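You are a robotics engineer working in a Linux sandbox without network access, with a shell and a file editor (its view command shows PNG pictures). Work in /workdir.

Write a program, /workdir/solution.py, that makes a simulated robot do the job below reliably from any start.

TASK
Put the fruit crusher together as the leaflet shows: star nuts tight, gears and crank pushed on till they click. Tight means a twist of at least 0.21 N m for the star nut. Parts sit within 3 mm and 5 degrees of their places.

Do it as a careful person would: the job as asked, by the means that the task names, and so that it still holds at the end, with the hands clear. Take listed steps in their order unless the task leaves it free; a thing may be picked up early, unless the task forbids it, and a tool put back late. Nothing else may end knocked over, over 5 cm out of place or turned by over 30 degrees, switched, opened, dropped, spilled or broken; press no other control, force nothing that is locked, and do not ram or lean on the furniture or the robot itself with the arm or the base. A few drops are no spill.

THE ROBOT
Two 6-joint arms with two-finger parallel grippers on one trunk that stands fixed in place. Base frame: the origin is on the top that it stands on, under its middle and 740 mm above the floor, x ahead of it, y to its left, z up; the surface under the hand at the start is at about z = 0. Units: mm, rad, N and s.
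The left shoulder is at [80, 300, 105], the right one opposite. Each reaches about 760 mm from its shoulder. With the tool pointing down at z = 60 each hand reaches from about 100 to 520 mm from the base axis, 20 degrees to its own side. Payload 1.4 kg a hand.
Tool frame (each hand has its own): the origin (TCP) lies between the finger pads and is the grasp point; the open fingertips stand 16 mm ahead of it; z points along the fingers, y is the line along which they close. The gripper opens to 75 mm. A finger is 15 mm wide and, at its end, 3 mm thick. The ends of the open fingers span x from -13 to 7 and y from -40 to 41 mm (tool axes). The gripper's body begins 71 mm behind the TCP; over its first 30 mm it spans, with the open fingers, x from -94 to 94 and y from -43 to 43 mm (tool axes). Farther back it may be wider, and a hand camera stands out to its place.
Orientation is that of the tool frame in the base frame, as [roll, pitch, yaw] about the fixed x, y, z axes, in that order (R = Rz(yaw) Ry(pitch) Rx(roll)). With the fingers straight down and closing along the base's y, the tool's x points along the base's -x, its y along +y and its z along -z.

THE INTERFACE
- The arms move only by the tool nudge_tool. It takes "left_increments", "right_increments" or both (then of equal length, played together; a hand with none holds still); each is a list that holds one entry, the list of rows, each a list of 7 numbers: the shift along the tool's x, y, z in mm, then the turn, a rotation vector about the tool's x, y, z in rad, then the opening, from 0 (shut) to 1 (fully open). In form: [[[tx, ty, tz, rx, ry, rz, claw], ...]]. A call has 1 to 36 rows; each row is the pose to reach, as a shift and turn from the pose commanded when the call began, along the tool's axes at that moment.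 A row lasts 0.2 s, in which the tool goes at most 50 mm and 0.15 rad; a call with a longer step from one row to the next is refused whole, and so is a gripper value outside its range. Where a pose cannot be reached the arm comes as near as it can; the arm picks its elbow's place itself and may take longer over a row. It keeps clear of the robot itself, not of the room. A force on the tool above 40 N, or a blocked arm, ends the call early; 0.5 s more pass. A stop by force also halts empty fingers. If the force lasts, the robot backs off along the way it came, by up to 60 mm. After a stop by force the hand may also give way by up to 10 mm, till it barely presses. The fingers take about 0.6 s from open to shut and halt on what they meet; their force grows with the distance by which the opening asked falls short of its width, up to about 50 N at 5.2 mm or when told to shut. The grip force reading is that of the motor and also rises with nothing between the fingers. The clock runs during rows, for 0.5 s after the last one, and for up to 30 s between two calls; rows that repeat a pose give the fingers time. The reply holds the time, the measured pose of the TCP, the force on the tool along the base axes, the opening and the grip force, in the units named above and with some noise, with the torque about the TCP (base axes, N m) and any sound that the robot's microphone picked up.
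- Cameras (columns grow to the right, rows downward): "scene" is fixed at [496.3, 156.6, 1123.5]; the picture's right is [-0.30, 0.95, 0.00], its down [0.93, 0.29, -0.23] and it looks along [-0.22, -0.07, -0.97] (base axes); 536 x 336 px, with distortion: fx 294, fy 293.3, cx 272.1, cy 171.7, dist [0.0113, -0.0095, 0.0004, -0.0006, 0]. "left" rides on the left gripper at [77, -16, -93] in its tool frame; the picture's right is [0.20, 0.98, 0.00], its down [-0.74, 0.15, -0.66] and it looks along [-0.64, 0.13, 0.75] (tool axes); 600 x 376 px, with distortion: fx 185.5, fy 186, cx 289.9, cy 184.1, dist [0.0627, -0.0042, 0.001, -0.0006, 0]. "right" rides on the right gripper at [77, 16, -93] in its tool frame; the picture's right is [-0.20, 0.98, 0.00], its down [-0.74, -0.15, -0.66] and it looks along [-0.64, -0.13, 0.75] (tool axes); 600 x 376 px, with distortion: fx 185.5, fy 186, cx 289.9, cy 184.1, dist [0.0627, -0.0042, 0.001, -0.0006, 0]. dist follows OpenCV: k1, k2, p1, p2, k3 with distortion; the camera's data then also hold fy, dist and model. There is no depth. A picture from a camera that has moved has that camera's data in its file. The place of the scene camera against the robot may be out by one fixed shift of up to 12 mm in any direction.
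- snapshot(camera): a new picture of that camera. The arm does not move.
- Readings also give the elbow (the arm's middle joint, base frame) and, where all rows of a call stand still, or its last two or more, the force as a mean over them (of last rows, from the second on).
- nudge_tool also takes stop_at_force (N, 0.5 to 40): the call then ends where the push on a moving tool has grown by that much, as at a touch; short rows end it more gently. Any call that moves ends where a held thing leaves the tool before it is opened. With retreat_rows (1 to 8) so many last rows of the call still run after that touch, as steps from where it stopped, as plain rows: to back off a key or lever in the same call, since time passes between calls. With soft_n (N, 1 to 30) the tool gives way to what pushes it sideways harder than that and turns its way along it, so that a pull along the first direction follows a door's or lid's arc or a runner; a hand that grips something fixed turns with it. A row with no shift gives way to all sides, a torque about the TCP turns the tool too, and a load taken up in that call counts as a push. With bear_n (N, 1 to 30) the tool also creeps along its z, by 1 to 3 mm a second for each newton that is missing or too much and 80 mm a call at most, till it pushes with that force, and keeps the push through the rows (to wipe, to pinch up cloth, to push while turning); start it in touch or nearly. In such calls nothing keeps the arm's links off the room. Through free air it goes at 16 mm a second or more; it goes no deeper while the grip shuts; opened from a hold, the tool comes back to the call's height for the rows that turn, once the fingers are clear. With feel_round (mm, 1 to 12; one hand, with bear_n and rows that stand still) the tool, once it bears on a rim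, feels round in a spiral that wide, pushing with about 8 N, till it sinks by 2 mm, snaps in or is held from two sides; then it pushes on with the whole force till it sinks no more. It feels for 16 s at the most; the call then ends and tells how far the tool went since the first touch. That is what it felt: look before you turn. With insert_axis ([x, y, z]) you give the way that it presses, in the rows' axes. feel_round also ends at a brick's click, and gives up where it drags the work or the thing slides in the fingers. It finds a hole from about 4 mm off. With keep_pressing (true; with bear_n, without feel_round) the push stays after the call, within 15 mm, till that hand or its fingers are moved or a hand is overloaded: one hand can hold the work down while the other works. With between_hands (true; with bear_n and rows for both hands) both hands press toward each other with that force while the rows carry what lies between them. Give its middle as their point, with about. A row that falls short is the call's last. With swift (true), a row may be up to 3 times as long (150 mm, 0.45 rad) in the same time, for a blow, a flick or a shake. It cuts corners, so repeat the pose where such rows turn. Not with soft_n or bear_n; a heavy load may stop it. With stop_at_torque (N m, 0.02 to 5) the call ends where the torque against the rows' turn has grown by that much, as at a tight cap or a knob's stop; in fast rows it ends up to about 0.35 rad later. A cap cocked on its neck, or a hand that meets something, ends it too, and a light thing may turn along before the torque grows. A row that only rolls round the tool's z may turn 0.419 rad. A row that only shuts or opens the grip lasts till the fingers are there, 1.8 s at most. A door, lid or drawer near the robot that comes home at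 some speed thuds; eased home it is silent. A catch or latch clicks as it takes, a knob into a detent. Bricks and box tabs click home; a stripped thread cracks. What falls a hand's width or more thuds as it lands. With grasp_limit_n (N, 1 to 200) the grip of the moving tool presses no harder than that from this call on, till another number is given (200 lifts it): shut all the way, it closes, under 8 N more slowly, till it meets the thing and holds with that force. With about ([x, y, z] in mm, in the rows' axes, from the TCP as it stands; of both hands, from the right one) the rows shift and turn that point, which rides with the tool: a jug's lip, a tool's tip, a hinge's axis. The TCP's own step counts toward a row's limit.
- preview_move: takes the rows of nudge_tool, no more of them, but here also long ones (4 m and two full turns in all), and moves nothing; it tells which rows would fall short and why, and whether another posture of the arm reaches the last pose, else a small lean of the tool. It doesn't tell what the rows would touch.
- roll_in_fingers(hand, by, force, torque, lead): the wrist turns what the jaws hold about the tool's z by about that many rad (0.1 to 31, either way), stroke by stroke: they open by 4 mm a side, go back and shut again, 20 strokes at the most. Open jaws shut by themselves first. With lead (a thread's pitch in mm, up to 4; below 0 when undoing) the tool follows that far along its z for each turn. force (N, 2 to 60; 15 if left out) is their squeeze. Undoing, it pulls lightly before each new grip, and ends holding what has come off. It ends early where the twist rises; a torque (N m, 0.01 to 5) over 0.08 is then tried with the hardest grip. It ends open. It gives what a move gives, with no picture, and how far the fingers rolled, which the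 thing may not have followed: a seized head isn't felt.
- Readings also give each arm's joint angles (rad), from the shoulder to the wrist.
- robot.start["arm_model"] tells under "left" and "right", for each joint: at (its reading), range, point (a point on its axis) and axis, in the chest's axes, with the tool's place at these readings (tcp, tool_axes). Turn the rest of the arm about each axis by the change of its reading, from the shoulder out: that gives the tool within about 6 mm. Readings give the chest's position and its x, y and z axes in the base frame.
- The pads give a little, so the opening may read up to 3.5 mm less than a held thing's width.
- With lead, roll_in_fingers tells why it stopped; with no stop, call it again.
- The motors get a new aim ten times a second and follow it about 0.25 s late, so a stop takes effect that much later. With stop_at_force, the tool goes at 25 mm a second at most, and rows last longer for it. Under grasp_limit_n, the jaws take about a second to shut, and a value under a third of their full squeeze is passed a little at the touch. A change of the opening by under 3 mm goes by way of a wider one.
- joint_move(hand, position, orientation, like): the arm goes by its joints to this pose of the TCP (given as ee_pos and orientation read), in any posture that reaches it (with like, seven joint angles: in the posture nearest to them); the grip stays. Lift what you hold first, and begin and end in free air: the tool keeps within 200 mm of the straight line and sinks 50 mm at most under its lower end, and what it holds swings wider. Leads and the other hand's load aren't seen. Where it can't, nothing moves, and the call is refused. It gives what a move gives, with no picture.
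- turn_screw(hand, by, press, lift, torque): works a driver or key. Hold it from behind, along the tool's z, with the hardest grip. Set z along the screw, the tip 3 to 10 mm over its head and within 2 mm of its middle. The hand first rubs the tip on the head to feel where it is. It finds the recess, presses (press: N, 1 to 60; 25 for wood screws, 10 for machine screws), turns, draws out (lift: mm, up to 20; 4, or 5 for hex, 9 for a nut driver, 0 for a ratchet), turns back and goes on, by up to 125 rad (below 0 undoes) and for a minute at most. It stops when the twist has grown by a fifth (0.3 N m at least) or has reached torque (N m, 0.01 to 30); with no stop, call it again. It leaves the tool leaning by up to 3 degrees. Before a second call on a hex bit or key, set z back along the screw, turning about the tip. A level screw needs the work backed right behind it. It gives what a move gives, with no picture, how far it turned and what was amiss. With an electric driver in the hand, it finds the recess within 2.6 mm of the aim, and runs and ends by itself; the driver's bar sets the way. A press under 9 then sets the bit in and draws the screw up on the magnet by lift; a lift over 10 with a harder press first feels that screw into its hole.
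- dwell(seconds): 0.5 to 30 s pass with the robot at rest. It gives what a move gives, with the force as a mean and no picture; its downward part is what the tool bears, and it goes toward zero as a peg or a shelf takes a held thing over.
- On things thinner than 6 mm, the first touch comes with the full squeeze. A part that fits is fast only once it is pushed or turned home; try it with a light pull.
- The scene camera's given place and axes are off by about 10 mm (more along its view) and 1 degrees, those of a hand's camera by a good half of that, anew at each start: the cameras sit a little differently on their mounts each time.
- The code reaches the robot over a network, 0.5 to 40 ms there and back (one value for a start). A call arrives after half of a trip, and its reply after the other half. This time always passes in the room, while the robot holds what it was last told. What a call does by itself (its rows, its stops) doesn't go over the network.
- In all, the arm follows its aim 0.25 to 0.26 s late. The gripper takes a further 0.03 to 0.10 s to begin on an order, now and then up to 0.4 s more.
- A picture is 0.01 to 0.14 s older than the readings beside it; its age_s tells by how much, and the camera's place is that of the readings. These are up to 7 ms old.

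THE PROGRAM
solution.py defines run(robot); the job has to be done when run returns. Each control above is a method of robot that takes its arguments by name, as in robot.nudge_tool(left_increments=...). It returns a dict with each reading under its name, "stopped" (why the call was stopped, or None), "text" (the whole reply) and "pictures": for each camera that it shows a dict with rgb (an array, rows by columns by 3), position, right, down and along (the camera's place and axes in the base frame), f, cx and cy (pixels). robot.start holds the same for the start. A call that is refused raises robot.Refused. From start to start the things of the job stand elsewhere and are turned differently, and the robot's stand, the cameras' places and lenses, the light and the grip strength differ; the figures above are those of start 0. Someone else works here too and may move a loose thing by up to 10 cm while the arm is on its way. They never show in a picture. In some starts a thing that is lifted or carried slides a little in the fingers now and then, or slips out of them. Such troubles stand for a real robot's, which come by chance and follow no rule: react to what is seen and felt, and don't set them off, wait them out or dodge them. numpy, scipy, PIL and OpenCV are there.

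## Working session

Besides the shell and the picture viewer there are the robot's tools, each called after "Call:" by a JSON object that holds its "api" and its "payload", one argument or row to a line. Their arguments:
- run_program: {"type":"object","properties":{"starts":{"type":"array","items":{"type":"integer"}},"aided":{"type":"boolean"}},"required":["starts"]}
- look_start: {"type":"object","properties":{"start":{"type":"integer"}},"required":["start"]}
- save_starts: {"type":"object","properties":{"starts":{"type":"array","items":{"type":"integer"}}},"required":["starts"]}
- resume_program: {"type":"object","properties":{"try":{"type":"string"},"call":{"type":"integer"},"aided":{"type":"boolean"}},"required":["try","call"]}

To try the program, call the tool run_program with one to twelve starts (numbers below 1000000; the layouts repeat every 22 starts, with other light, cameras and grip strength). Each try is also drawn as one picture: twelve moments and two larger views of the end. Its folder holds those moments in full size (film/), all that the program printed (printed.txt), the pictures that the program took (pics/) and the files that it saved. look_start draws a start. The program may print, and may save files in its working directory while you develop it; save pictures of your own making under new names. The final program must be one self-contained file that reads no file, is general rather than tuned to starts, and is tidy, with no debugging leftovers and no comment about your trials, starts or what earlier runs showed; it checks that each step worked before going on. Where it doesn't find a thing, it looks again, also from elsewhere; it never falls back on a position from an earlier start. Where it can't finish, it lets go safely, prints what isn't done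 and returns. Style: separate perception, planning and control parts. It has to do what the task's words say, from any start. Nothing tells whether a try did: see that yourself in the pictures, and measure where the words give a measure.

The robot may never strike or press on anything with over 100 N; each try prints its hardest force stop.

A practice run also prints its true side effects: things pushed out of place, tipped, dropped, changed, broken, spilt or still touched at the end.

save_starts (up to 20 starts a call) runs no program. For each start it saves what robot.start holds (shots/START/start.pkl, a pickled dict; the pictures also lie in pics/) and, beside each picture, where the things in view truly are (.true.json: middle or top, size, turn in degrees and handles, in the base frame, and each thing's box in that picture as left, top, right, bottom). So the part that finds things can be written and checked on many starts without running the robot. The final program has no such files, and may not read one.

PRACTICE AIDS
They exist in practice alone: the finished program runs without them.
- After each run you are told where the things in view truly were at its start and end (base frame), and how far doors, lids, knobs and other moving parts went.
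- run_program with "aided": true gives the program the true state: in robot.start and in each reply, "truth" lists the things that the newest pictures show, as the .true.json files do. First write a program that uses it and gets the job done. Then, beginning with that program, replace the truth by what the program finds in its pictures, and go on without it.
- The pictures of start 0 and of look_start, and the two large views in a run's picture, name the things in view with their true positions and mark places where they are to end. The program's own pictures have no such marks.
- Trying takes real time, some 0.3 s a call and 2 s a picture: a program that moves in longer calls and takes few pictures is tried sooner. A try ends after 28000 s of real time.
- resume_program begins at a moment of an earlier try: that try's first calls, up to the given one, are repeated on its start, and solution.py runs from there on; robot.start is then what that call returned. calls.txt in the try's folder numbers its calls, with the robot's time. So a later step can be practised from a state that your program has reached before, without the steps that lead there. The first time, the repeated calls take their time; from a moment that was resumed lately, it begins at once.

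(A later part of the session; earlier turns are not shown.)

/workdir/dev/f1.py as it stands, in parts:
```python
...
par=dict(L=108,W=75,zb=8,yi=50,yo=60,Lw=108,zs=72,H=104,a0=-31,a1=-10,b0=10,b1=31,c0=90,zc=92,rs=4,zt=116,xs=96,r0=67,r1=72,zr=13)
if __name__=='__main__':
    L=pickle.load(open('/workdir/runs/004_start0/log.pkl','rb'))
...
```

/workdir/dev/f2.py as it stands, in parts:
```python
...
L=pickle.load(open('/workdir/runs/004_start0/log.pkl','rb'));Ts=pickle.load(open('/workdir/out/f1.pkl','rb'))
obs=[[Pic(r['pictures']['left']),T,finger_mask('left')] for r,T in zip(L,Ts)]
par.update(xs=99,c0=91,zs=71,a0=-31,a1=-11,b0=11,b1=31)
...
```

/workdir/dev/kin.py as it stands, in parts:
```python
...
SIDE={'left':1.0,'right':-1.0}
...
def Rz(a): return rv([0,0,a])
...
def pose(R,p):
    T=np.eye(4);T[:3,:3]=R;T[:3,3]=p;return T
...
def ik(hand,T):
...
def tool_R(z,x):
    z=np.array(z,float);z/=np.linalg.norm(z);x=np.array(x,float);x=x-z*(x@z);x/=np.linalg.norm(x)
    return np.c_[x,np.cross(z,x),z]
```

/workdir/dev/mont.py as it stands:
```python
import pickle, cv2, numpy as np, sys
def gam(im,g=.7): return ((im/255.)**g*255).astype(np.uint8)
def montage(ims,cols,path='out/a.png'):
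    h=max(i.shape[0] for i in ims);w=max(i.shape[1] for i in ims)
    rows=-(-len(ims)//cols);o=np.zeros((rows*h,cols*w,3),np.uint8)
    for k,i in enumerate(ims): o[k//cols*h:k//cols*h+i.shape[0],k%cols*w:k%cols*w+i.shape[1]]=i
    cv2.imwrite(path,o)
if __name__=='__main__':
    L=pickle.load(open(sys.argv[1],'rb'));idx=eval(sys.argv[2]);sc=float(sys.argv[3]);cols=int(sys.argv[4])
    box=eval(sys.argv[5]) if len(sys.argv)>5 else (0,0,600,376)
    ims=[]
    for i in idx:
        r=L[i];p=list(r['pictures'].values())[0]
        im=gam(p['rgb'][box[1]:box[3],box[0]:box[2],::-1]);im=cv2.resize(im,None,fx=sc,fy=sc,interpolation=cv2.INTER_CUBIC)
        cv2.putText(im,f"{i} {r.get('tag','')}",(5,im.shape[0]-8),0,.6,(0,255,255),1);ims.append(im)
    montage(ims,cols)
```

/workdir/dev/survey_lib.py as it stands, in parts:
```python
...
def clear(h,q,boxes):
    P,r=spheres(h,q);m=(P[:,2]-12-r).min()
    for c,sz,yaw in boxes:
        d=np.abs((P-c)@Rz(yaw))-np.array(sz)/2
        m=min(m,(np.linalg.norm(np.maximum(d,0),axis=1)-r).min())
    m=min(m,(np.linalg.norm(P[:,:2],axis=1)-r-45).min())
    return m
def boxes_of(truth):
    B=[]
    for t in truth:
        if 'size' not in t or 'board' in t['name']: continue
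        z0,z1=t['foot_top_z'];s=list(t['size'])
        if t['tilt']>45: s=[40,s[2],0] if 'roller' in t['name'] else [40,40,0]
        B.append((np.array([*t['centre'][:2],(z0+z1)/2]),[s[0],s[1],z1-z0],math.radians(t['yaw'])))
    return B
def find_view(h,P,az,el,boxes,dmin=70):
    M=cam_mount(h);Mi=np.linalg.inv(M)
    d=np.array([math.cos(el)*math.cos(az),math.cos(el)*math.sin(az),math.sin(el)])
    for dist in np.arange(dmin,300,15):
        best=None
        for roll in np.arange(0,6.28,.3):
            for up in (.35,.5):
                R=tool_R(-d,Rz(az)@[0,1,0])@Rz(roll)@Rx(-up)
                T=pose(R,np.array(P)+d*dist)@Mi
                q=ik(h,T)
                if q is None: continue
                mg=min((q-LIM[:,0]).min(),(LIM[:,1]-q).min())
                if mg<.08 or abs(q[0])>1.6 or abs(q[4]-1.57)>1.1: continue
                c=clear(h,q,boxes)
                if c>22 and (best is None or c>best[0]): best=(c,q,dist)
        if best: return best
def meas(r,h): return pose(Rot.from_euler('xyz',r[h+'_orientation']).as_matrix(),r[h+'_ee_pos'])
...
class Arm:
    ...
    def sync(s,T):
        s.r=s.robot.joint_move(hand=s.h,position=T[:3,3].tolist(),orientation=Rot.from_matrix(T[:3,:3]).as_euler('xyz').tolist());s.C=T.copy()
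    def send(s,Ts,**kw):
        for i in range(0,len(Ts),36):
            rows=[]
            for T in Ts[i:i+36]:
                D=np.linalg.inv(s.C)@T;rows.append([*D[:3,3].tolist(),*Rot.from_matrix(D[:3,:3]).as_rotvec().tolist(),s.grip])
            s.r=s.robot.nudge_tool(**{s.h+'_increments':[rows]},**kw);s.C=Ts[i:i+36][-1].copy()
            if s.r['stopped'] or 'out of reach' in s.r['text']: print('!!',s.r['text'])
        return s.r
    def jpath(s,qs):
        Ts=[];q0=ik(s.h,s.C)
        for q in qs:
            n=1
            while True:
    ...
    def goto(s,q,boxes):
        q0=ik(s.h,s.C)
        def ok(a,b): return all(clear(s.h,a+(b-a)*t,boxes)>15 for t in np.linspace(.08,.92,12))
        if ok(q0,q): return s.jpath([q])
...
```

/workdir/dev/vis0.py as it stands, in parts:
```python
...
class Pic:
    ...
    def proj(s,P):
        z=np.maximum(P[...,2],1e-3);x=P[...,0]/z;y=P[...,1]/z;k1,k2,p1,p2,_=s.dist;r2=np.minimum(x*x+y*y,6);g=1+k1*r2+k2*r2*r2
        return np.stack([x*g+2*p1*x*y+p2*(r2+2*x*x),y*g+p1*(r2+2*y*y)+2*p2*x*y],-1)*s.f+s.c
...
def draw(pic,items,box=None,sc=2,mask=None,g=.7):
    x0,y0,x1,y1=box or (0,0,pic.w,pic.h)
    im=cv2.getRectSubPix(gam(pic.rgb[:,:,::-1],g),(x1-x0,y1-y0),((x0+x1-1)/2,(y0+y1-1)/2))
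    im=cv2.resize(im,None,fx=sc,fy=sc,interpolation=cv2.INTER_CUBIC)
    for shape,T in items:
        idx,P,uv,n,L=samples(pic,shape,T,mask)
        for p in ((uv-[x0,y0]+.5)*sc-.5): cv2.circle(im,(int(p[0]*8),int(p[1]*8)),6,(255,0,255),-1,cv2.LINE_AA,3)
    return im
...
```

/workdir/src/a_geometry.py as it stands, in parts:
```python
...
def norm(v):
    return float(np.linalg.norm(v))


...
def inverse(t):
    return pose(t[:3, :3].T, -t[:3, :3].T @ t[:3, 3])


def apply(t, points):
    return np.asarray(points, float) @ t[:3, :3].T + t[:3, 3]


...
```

View /workdir/out/a.png

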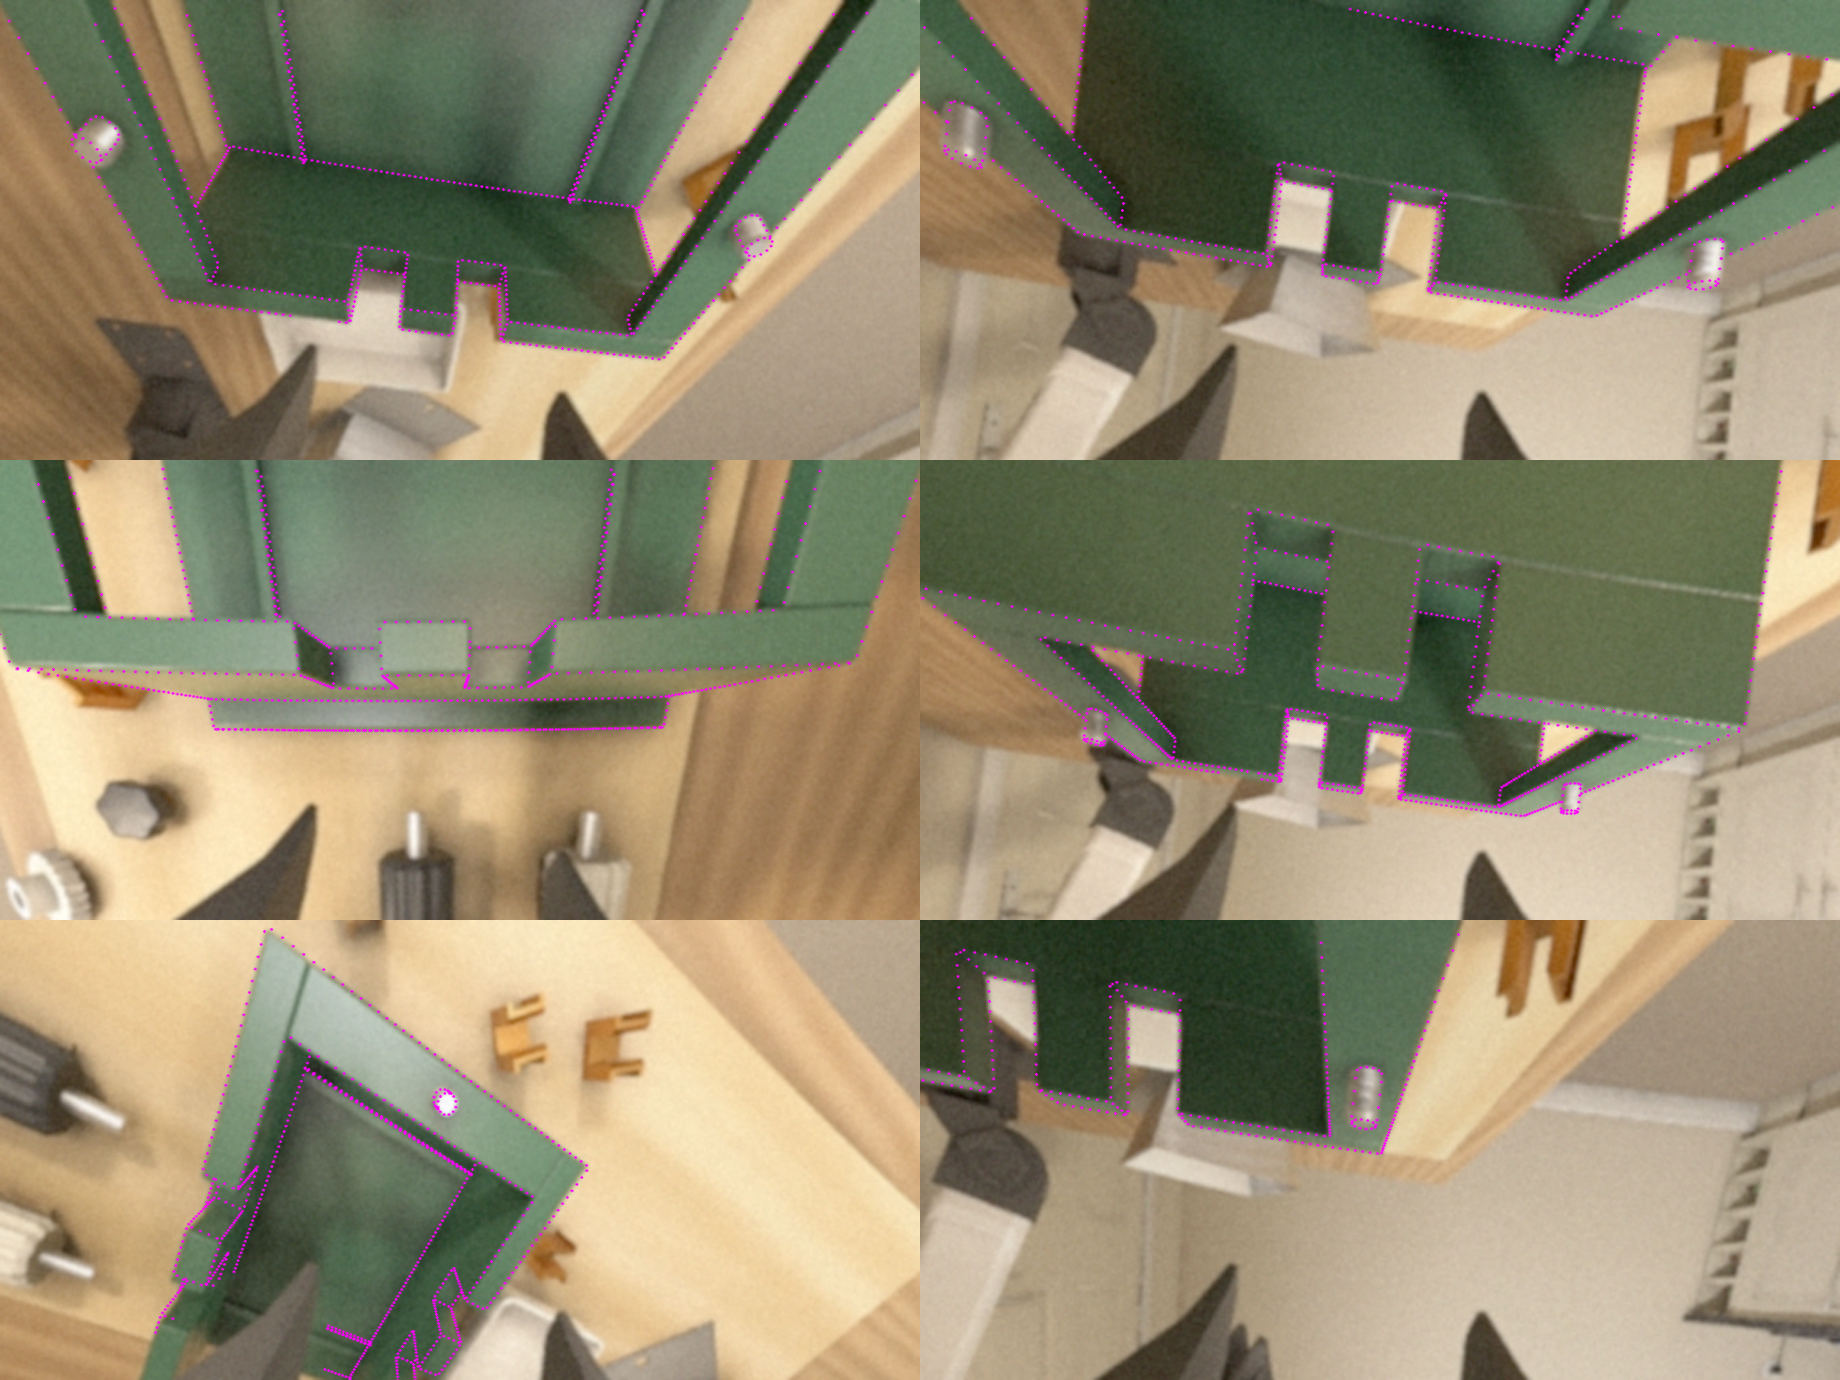

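```bash
cd /workdir; python3 - <<'E'
import json
for s in range(9,20):
    d=json.load(open(f'shots/{s}/pics/000_scene.true.json'))
    print(s,'; '.join(f"{t['name'][:5]} {[int(v) for v in t['centre']]} {t['yaw']:.0f}/{t['tilt']}" for t in d['things'] if 'size' in t and 'board' not in t['name']))
E
python3 - <<'E'
s=open('/workdir/dev/survey_lib.py').read()
s=s.replace("""            if s.r['stopped'] or 'out of reach' in s.r['text']: print('!!',s.r['text'])
""","""            if s.r['stopped'] or 'out of reach' in s.r['text']:
                print('!!',[l for l in s.r['text'].split('\\n') if 'reach' in l or 'stopped' in l]);s.C=meas(s.r,s.h)
                if not s.r['stopped']: s.sync(s.C)
                return None
""")
s=s.replace("def find_view(h,P,az,el,boxes,dmin=70):","def find_view(h,P,az,el,boxes,dmin=70,ups=(.35,.5),need=22):").replace("for up in (.35,.5):","for up in ups:").replace("c>22 and","c>need and").replace("np.arange(dmin,300,15)","np.arange(dmin,300,10)")
s=s.replace("    m=min(m,(np.linalg.norm(P[:,:2],axis=1)-r-45).min())","    m=min(m,(np.linalg.norm(P[:,:2],axis=1)-r-45).min(),(np.linalg.norm(P[:15,:2]-[60,300*SIDE[h]],axis=1)-r[:15]-70).min())")
s=s.replace(">15 for t in np.linspace(.08,.92,12)",">9 for t in np.linspace(.05,.95,16)")
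open('/workdir/dev/survey_lib.py','w').write(s)
E
cat > dev/ex3.py <<'E'
def run(robot):
    LOG=[]
    truth=robot.start['truth'];B=boxes_of(truth)
    A={h:Arm(robot,h) for h in SIDE}
    park={h:np.array([-.5,-.3,1.6,1.3,1.57,0]) for h in SIDE}
    def snap(h,tag):
        r=robot.snapshot(camera=h);r['tag']=tag;r['cmd']={k:ik(k,A[k].C) for k in A};LOG.append(r)
    for h in SIDE: A[h].goto(park[h],B)
    snap('scene','scene')
    by={};yw={}
    for t in truth:
        by.setdefault(t['name'],[]).append(np.array(t['centre']));yw.setdefault(t['name'],[]).append(t.get('yaw',0))
    F=by['crusher frame'][0]
    d=math.radians
    small=lambda n,k,views:[(n+str(k),by[n][k],az,el,50) for az,el in views]
    ring=((0,89),(180,55),(90,50),(-90,50),(135,30),(-135,30))
    jobs={'left':[('frame',F+[0,0,20],az,el,170) for az,el in ((0,89),(90,60),(90,35),(135,45),(180,55),(90,15),(120,25))]
        +[(n,by[n][0]+[0,dy,0],az,el,60) for n in ('long-shafted roller','short-shafted roller') for dy,az,el in ((0,0,89),(70,90,35),(70,0,89),(60,180,55),(0,150,55))]
        +small('black gear',0,ring)+small('white gear',0,ring[:4])+small('star nut',0,ring[:5])+small('star nut',1,ring[:3])
        +[('crank',by['crank'][0],az,el,70) for az,el in ((0,89),(180,50),(90,45),(-90,45),(135,30),(-135,30))],
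      'right':[('frame',F+[0,0,20],az,el,170) for az,el in ((0,89),(-90,60),(-90,35),(-135,45),(180,55))]
        +[('dish',by['pulp dish'][0],az,el,120) for az,el in ((0,89),(-90,50),(180,55),(-135,40))]
        +[('hopper',by['hopper'][0],az,el,160) for az,el in ((0,89),(90,55),(180,55),(-90,50),(135,45),(-135,45))]
        +small('bearing',0,ring)+small('bearing',1,ring)+small('bearing',2,ring[:4])}
    for h in SIDE:
        for g in (.7,.4,.2,0,1.):
            A[h].grip=g;A[h].send([A[h].C]*5);snap(h,('gap',g))
        for name,P,az,el,dm in jobs[h]:
            v=find_view(h,P,d(az),d(el),B,dm,(.35,.5) if dm<100 else (.25,.35),12)
            print(h,name,az,el,v and v[2])
            if v and A[h].goto(v[1],B): snap(h,(name,az,el))
        A[h].goto(park[h],B)
    # the right camera looks at the left hand
    A['right'].goto(ik('right',pose(tool_R([.3,1,-.1],[0,0,-1]),[300,-90,400])),B)
    for roll in (-1.8,-.9,0,.9,1.57):
        for z,p in (([.8,-.5,-.4],[400,20,330]),):
            q=ik('left',pose(tool_R(z,[0,0,-1])@Rz(roll),p))
            if q is not None and A['left'].goto(q,B): snap('right',('hand',roll))
    pickle.dump(LOG,open('log.pkl','wb'))
E
cat dev/kin.py dev/survey_lib.py dev/ex3.py > solution.py; python3 -c "
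from solution import *
print(ik('right',pose(tool_R([.3,1,-.1],[0,0,-1]),[300,-90,400])),ik('left',pose(tool_R([.8,-.5,-.4],[0,0,-1]),[400,20,330])))"
```

```text
9 pulp  [250, -90, 30] 90/0; beari [374, -104, 29] 164/0; beari [461, 123, 29] 17/0; beari [513, 100, 17] -23/0; beari [461, -36, 29] -10/0; long- [214, 259, 32] 0/90; short [299, 250, 32] 0/90; hoppe [409, -343, 46] 53/0; white [488, 332, 22] -49/0; black [515, 215, 16] 91/18; crank [383, 204, 38] 140/14; star  [300, 365, 24] 106/0; star  [223, 463, 24] -178/0; crush [290, 60, 70] 90/0
10 pulp  [199, -206, 30] -86/0; beari [490, -413, 29] 11/0; beari [282, -438, 29] -86/0; beari [404, -436, 29] 164/0; beari [515, -342, 17] 130/0; long- [214, 159, 32] 0/90; short [299, 150, 32] 0/90; hoppe [280, -340, 46] 90/0; white [502, 141, 20] 173/32; black [462, -4, 22] 117/0; crank [192, 303, 38] 140/14; star  [314, 369, 24] -95/0; star  [249, 412, 12] 102/3; crush [290, -40, 70] 90/0
11 pulp  [250, -40, 30] 90/0; beari [413, -198, 29] 90/0; beari [528, 32, 13] 86/90; beari [346, -25, 29] -139/0; beari [463, -251, 29] 32/0; long- [214, 309, 32] 0/90; short [299, 300, 32] 0/90; hoppe [294, -256, 46] -179/0; white [501, 232, 20] 155/33; black [138, 462, 10] 69/0; crank [419, 392, 38] -178/14; star  [512, 355, 12] 157/0; star  [200, 549, 24] -157/0; crush [290, 110, 70] 90/0
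12 pulp  [250, -140, 30] 90/0; beari [485, -236, 29] -3/0; beari [494, -93, 29] -154/0; beari [484, -308, 29] 105/0; beari [135, 35, 17] 61/0; long- [214, 209, 32] 0/90; short [299, 200, 32] 0/90; hoppe [258, -324, 46] 103/0; white [461, 14, 22] -137/0; black [472, 281, 22] 71/0; crank [450, 139, 38] -53/14; star  [229, 430, 24] -179/0; star  [132, 170, 12] -108/0; crush [290, 10, 70] 90/0
13 pulp  [250, -40, 30] 90/0; beari [325, -284, 29] 112/0; beari [429, -53, 29] 167/0; beari [367, -87, 29] 150/0; beari [437, 37, 29] -105/0; long- [214, 309, 32] 0/90; short [299, 300, 32] 0/90; hoppe [280, -190, 46] 90/0; white [489, 108, 22] -39/0; black [403, 270, 22] -129/0; crank [318, 506, 38] -41/14; star  [480, 213, 24] -137/0; star  [166, 440, 24] 21/0; crush [290, 110, 70] 90/0
14 pulp  [250, -40, 30] 90/0; beari [511, -18, 17] 92/0; beari [382, -27, 29] 52/0; beari [142, 7, 9] -130/90; beari [488, -277, 29] -54/0; long- [214, 309, 32] 0/90; short [299, 300, 32] 0/90; hoppe [348, -281, 46] -172/0; white [369, 435, 22] 1/0; black [484, 157, 22] -24/0; crank [121, 478, 11] -112/88; star  [360, 315, 24] -129/0; star  [438, 392, 24] -104/0; crush [290, 110, 70] 90/0
15 pulp  [317, -144, 30] -79/0; beari [519, -72, 17] 56/0; beari [483, -284, 29] -18/0; beari [514, -204, 17] -70/0; beari [455, 45, 29] -121/0; long- [214, 209, 32] 0/90; short [299, 199, 32] 0/90; hoppe [296, -352, 46] 22/0; white [386, 162, 22] 135/0; black [486, 223, 22] -154/0; crank [206, 472, 17] 14/88; star  [333, 415, 24] 38/0; star  [471, 334, 24] -179/0; crush [290, 10, 70] 90/0
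16 pulp  [290, -220, 30] 150/0; beari [519, -207, 17] -61/0; beari [442, -107, 29] 45/0; beari [519, -77, 9] -61/90; beari [479, -375, 29] -120/0; long- [214, 159, 32] 0/90; short [299, 150, 32] 0/90; hoppe [328, -435, 46] -82/0; white [359, 359, 22] 159/0; black [509, 233, 17] 37/22; crank [290, 321, 38] 73/14; star  [477, 59, 24] 44/0; star  [375, 208, 24] 135/0; crush [290, -40, 70] 90/0
17 pulp  [329, -133, 30] 85/0; beari [472, -82, 29] -170/0; beari [202, -171, 29] -121/0; beari [480, -292, 29] 64/0; beari [525, -232, 9] -169/90; long- [214, 209, 32] 0/90; short [299, 200, 32] 0/90; hoppe [271, -350, 46] 132/0; white [511, 125, 17] 9/21; black [447, 100, 22] -107/0; crank [434, 189, 38] 168/14; star  [386, 270, 24] 159/0; crush [290, 10, 70] 90/0
18 pulp  [250, -40, 30] 90/0; beari [520, -111, 17] 96/0; beari [513, -57, 17] -102/0; beari [479, -138, 29] 36/0; beari [418, -151, 29] -137/0; long- [214, 309, 32] 0/90; short [299, 300, 32] 0/90; hoppe [262, -238, 46] -45/0; white [445, 196, 22] -168/0; black [462, 51, 22] -23/0; crank [479, 357, 38] 110/14; star  [507, 514, 14] 24/69; star  [98, 441, 12] 49/180; crush [290, 110, 70] 90/0
19 pulp  [193, -141, 30] 77/0; beari [349, -128, 29] 40/0; beari [458, -159, 29] -51/0; beari [398, -123, 29] 120/0; beari [533, 208, 9] 63/90; long- [214, 209, 32] 0/90; short [299, 200, 32] 0/90; hoppe [247, -383, 46] 6/0; white [459, 295, 22] -3/0; black [494, 401, 22] -100/0; crank [140, 213, 26] 65/14; star  [377, 435, 24] 87/0; star  [358, 250, 24] -76/0; crush [290, 10, 70] 90/0
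[ 0.27893242 -0.42659393  1.70882683  0.46412566  0.57745204 -0.14754596] [ 0.74665006 -0.05662493  1.47641465  0.55846111  1.74377022  0.07414902]
```

Call:
{"api": "run_program", "payload": {
  "starts": [12],
  "aided": true
}}

```text
start 12: the program ran to its end; ended at 310 s after 158 calls; force stops 0; side effects: none; picture: runs/005_start12/film.png
truly, at the start (base frame, mm): pulp dish middle [250.0, -140.0, 30.0], turned 90.0 degrees; bearing middle [485.0, -236.0, 29.0], turned -3.0 degrees; bearing middle [494.0, -93.0, 29.0], turned -154.0 degrees; bearing middle [484.0, -308.0, 29.0], turned 105.0 degrees; bearing middle [135.0, 35.0, 17.0], turned 61.0 degrees; long-shafted roller middle [214.0, 209.0, 32.0], turned 0.0 degrees; short-shafted roller middle [299.0, 200.0, 32.0], turned 0.0 degrees; hopper middle [258.0, -324.0, 46.0], turned 103.0 degrees; white gear middle [461.0, 14.0, 22.0], turned -137.0 degrees; black gear middle [472.0, 281.0, 22.0], turned 71.0 degrees; crank middle [450.0, 139.0, 38.0], turned -53.0 degrees; star nut middle [229.0, 430.0, 24.0], turned -179.0 degrees; star nut middle [132.0, 170.0, 12.0], turned -108.0 degrees; crusher board middle [330.0, 20.0, 13.0], turned 90.0 degrees; crusher frame middle [290.0, 10.0, 70.0], turned 90.0 degrees; pink straining cloth middle [399.0, 729.0, 13.0], its own corners [[316.0, 848.0, 1.0], [301.0, 629.0, 2.0], [470.0, 603.0, 2.0], [475.0, 837.0, 1.0]], 37% lying open
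truly, at the end (base frame, mm): pulp dish middle [250.0, -140.0, 30.0], turned 90.0 degrees; bearing middle [485.0, -236.0, 29.0], turned -3.0 degrees; bearing middle [494.0, -93.0, 29.0], turned -154.0 degrees; bearing middle [484.0, -308.0, 29.0], turned 105.0 degrees; long-shafted roller middle [214.0, 209.0, 32.0], turned 0.0 degrees; short-shafted roller middle [299.0, 200.0, 32.0], turned 0.0 degrees; hopper middle [258.0, -324.0, 46.0], turned 103.0 degrees; white gear middle [461.0, 14.0, 22.0], turned -137.0 degrees; black gear middle [472.0, 281.0, 22.0], turned 71.0 degrees; crank middle [450.0, 139.0, 38.0], turned -53.0 degrees; star nut middle [229.0, 430.0, 24.0], turned -179.0 degrees; star nut middle [132.0, 170.0, 12.0], turned -108.0 degrees; crusher frame middle [290.0, 10.0, 70.0], turned 90.0 degrees; crusher board middle [330.0, 20.0, 13.0], turned 90.0 degrees
left frame 0 89 190
left frame 90 60 180
left frame 90 35 180
left frame 135 45 180
left frame 180 55 180
left frame 90 15 220
left frame 120 25 190
left long-shafted roller 0 89 160
left long-shafted roller 90 35 110
left long-shafted roller 0 89 120
no path
left long-shafted roller 180 55 None
left long-shafted roller 150 55 None
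left short-shafted roller 0 89 130
left short-shafted roller 90 35 100
left short-shafted roller 0 89 120
left short-shafted roller 180 55 80
left short-shafted roller 150 55 100
left black gear0 0 89 130
left black gear0 180 55 100
left black gear0 90 50 90
left black gear0 -90 50 90
left black gear0 135 30 70
left black gear0 -135 30 70
left white gear0 0 89 160
left white gear0 180 55 170
left white gear0 90 50 170
left white gear0 -90 50 None
left star nut0 0 89 130
left star nut0 180 55 90
left star nut0 90 50 100
left star nut0 -90 50 90
left star nut0 135 30 60
left star nut1 0 89 170
no path
left star nut1 180 55 130
no path
left star nut1 90 50 None
left crank 0 89 120
left crank 180 50 80
left crank 90 45 90
left crank -90 45 90
left crank 135 30 120
left crank -135 30 250
right frame 0 89 190
right frame -90 60 180
right frame -90 35 180
right frame -135 45 180
right frame 180 55 180
right dish 0 89 170
right dish -90 50 150
right dish 180 55 150
right dish -135 40 150
right hopper 0 89 180
no path
right hopper 90 55 170
right hopper 180 55 None
right hopper -90 50 170
no path
right hopper 135 45 170
right hopper -135 45 170
no path
right bearing0 0 89 130
no path
right bearing0 180 55 90
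right bearing0 90 50 80
right bearing0 -90 50 80
right bearing0 135 30 60
right bearing0 -135 30 60
right bearing1 0 89 130
right bearing1 180 55 90
right bearing1 90 50 100
right bearing1 -90 50 90
right bearing1 135 30 60
right bearing1 -135 30 60
right bearing2 0 89 130
right bearing2 180 55 90
right bearing2 90 50 80
right bearing2 -90 50 80
```

```bash
cd /workdir/dev; cat > crops.py <<'E'
from vis0 import *
def centre_of(L,tag):
    by={}
    for r in L[:1]:
        for t in r['truth']: by.setdefault(t['name'],[]).append(t)
    n=tag[0]
    t=by[n[:-1]][int(n[-1])] if n[-1].isdigit() else by[n][0]
    return t
if __name__=='__main__':
    L=pickle.load(open(sys.argv[1],'rb'));names=sys.argv[2].split(',');ims=[]
    for i,r in enumerate(L):
        if any(n in r['tag'][0] for n in names):
            t=centre_of(L,r['tag']);pic=Pic(list(r['pictures'].values())[0]);P=apply(inverse(pic.T),t['centre']);uv=pic.proj(P)
            w=int(max(t['size'])*.75*185*np.linalg.norm(P)/P[2]**2+8);u,v=uv.astype(int)
            im=cv2.resize(draw(pic,[],(u-w,v-w,u+w,v+w),1),(310,310),interpolation=cv2.INTER_CUBIC);cv2.putText(im,f"{i} {r['tag'][1:]}",(3,14),0,.5,(255,0,0),1);ims.append(im)
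    montage(ims,6,'/workdir/out/a.png')
E
python3 crops.py ../runs/005_start12/log.pkl gear,nut,bearing,crank
```

```text
(no output)
```

View /workdir/out/a.png

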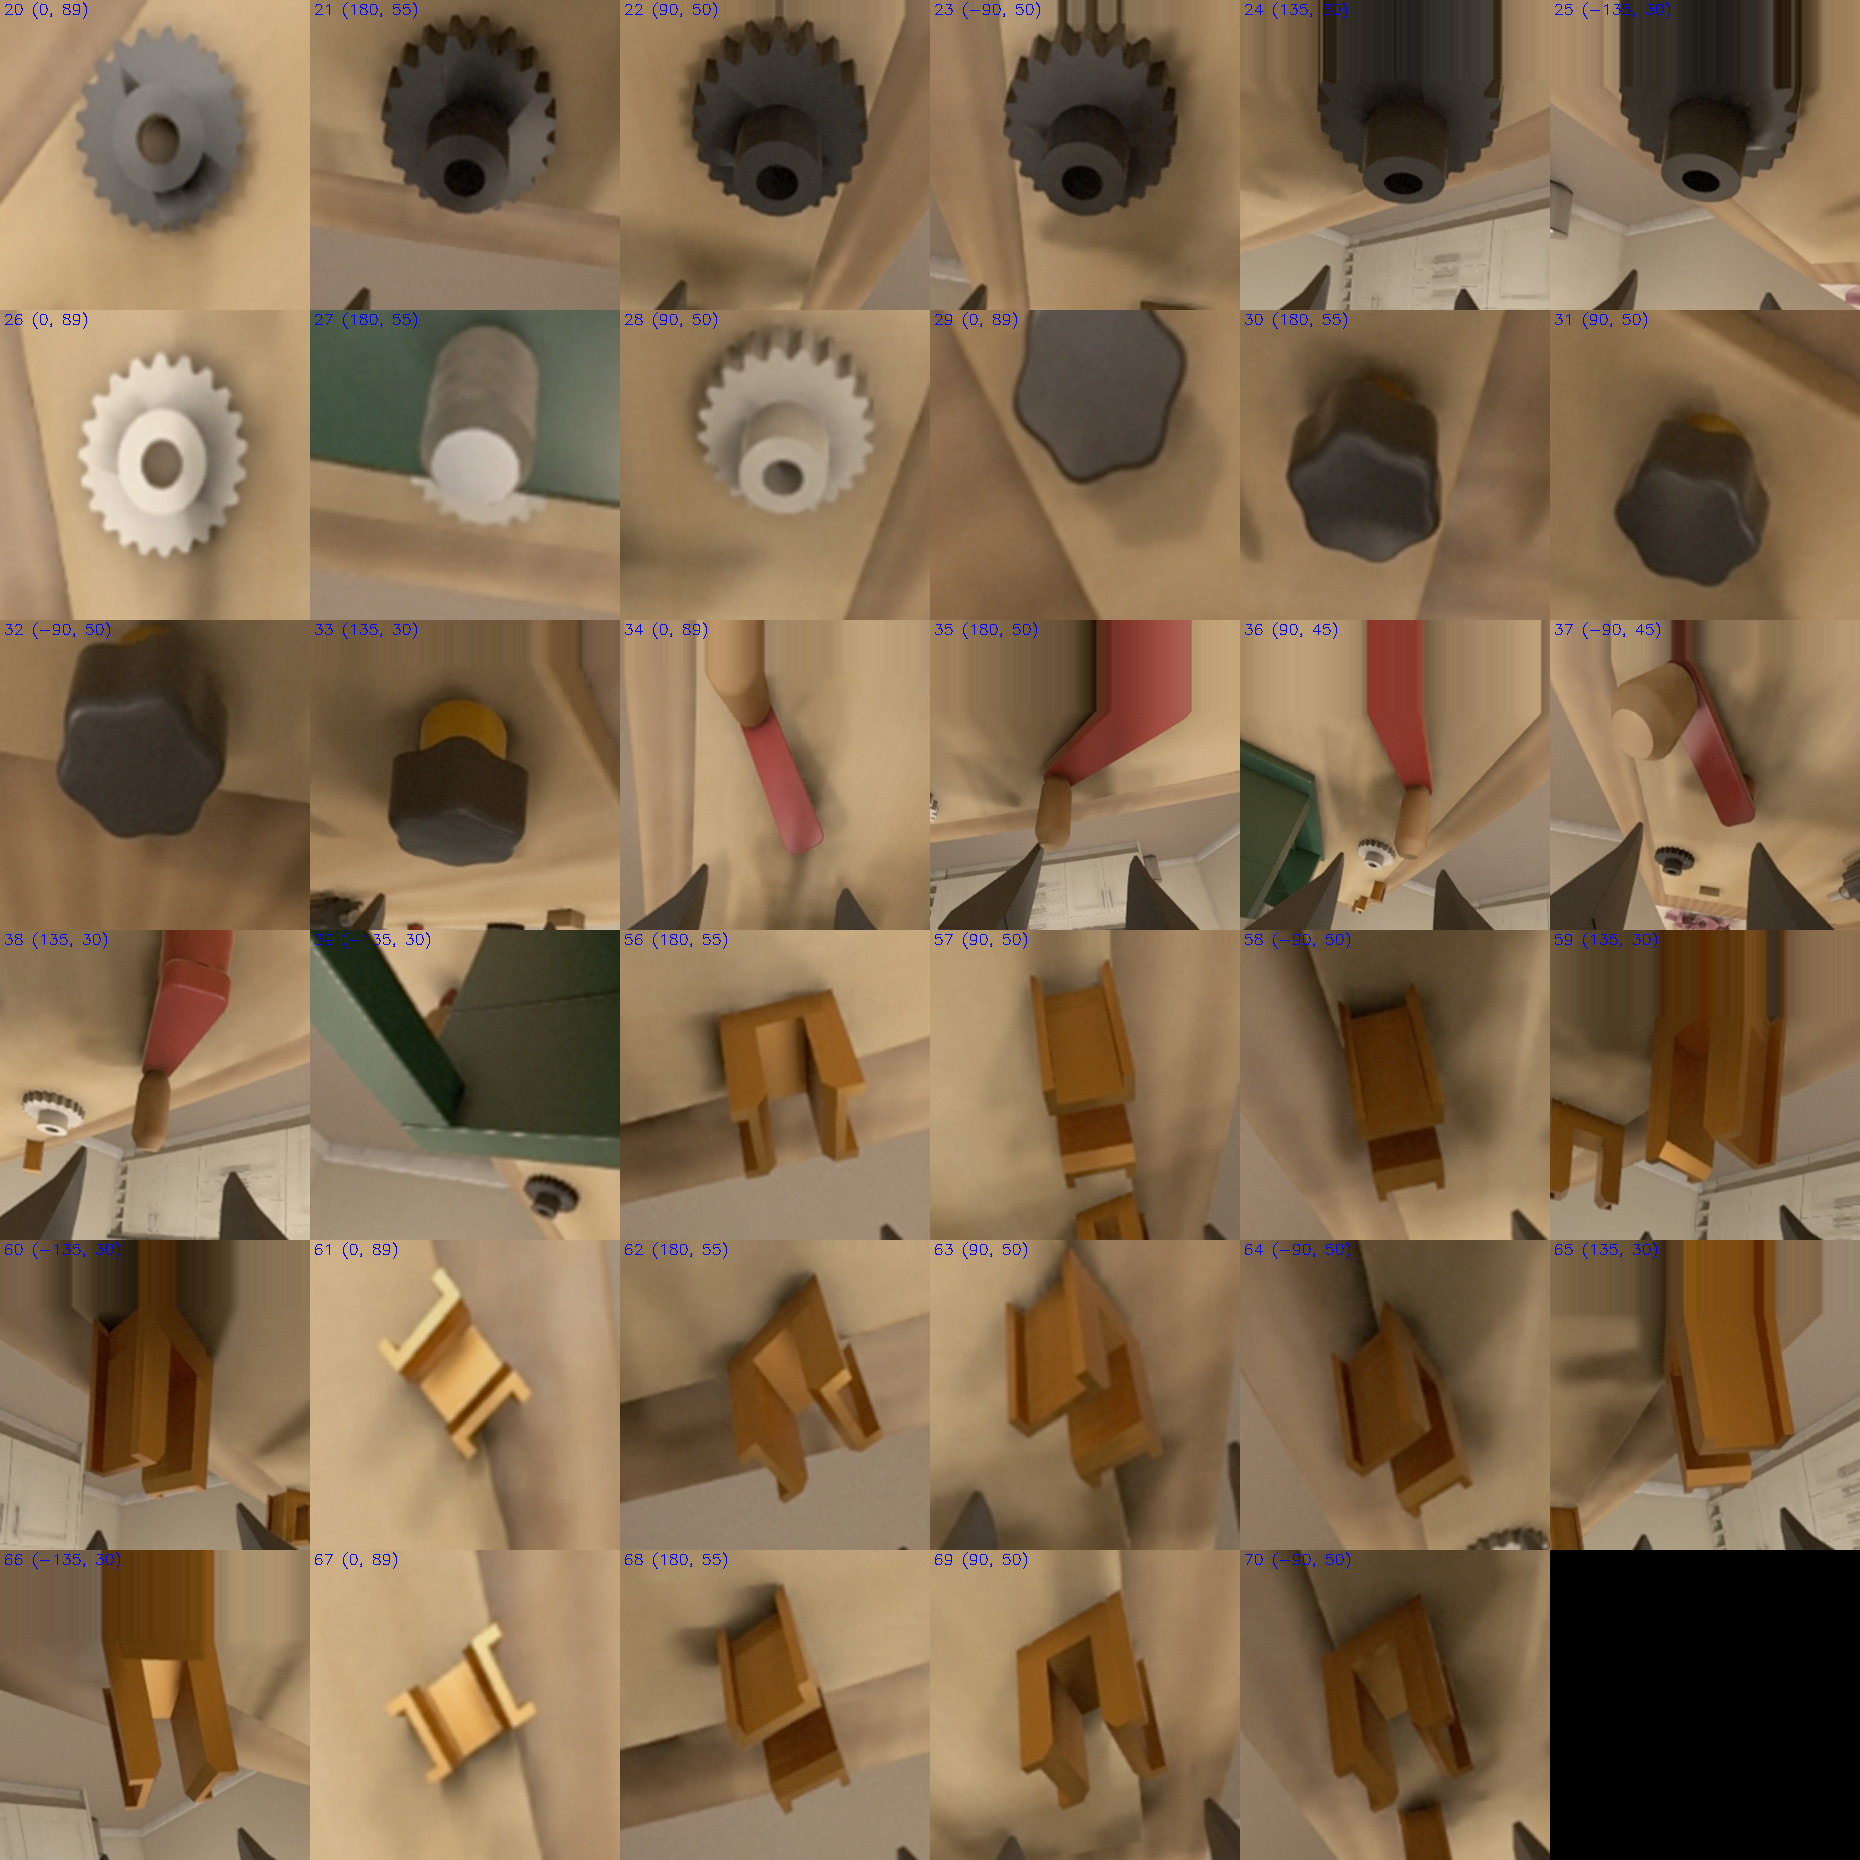

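```bash
cd /workdir; python3 - <<'E'
import pickle
L=pickle.load(open('runs/005_start12/log.pkl','rb'))
print([(i,r['tag'][0][:6]) for i,r in enumerate(L) if not any(n in r['tag'][0] for n in ('gear','nut','bear','crank'))])
E
python3 dev/mont.py runs/005_start12/log.pkl "[13,14,16,17,18,50,51,53,54,55,71,72,73,74,75]" 1.25 3 "(60,0,540,250)"
```

```text
[(0, 's'), (1, 'gap'), (2, 'gap'), (3, 'gap'), (4, 'gap'), (5, 'gap'), (6, 'frame'), (7, 'frame'), (8, 'frame'), (9, 'frame'), (10, 'frame'), (11, 'frame'), (12, 'frame'), (13, 'long-s'), (14, 'long-s'), (15, 'short-'), (16, 'short-'), (17, 'short-'), (18, 'short-'), (19, 'short-'), (40, 'gap'), (41, 'gap'), (42, 'gap'), (43, 'gap'), (44, 'gap'), (45, 'frame'), (46, 'frame'), (47, 'frame'), (48, 'frame'), (49, 'frame'), (50, 'dish'), (51, 'dish'), (52, 'dish'), (53, 'dish'), (54, 'hopper'), (55, 'hopper'), (71, 'hand'), (72, 'hand'), (73, 'hand'), (74, 'hand'), (75, 'hand')]
```

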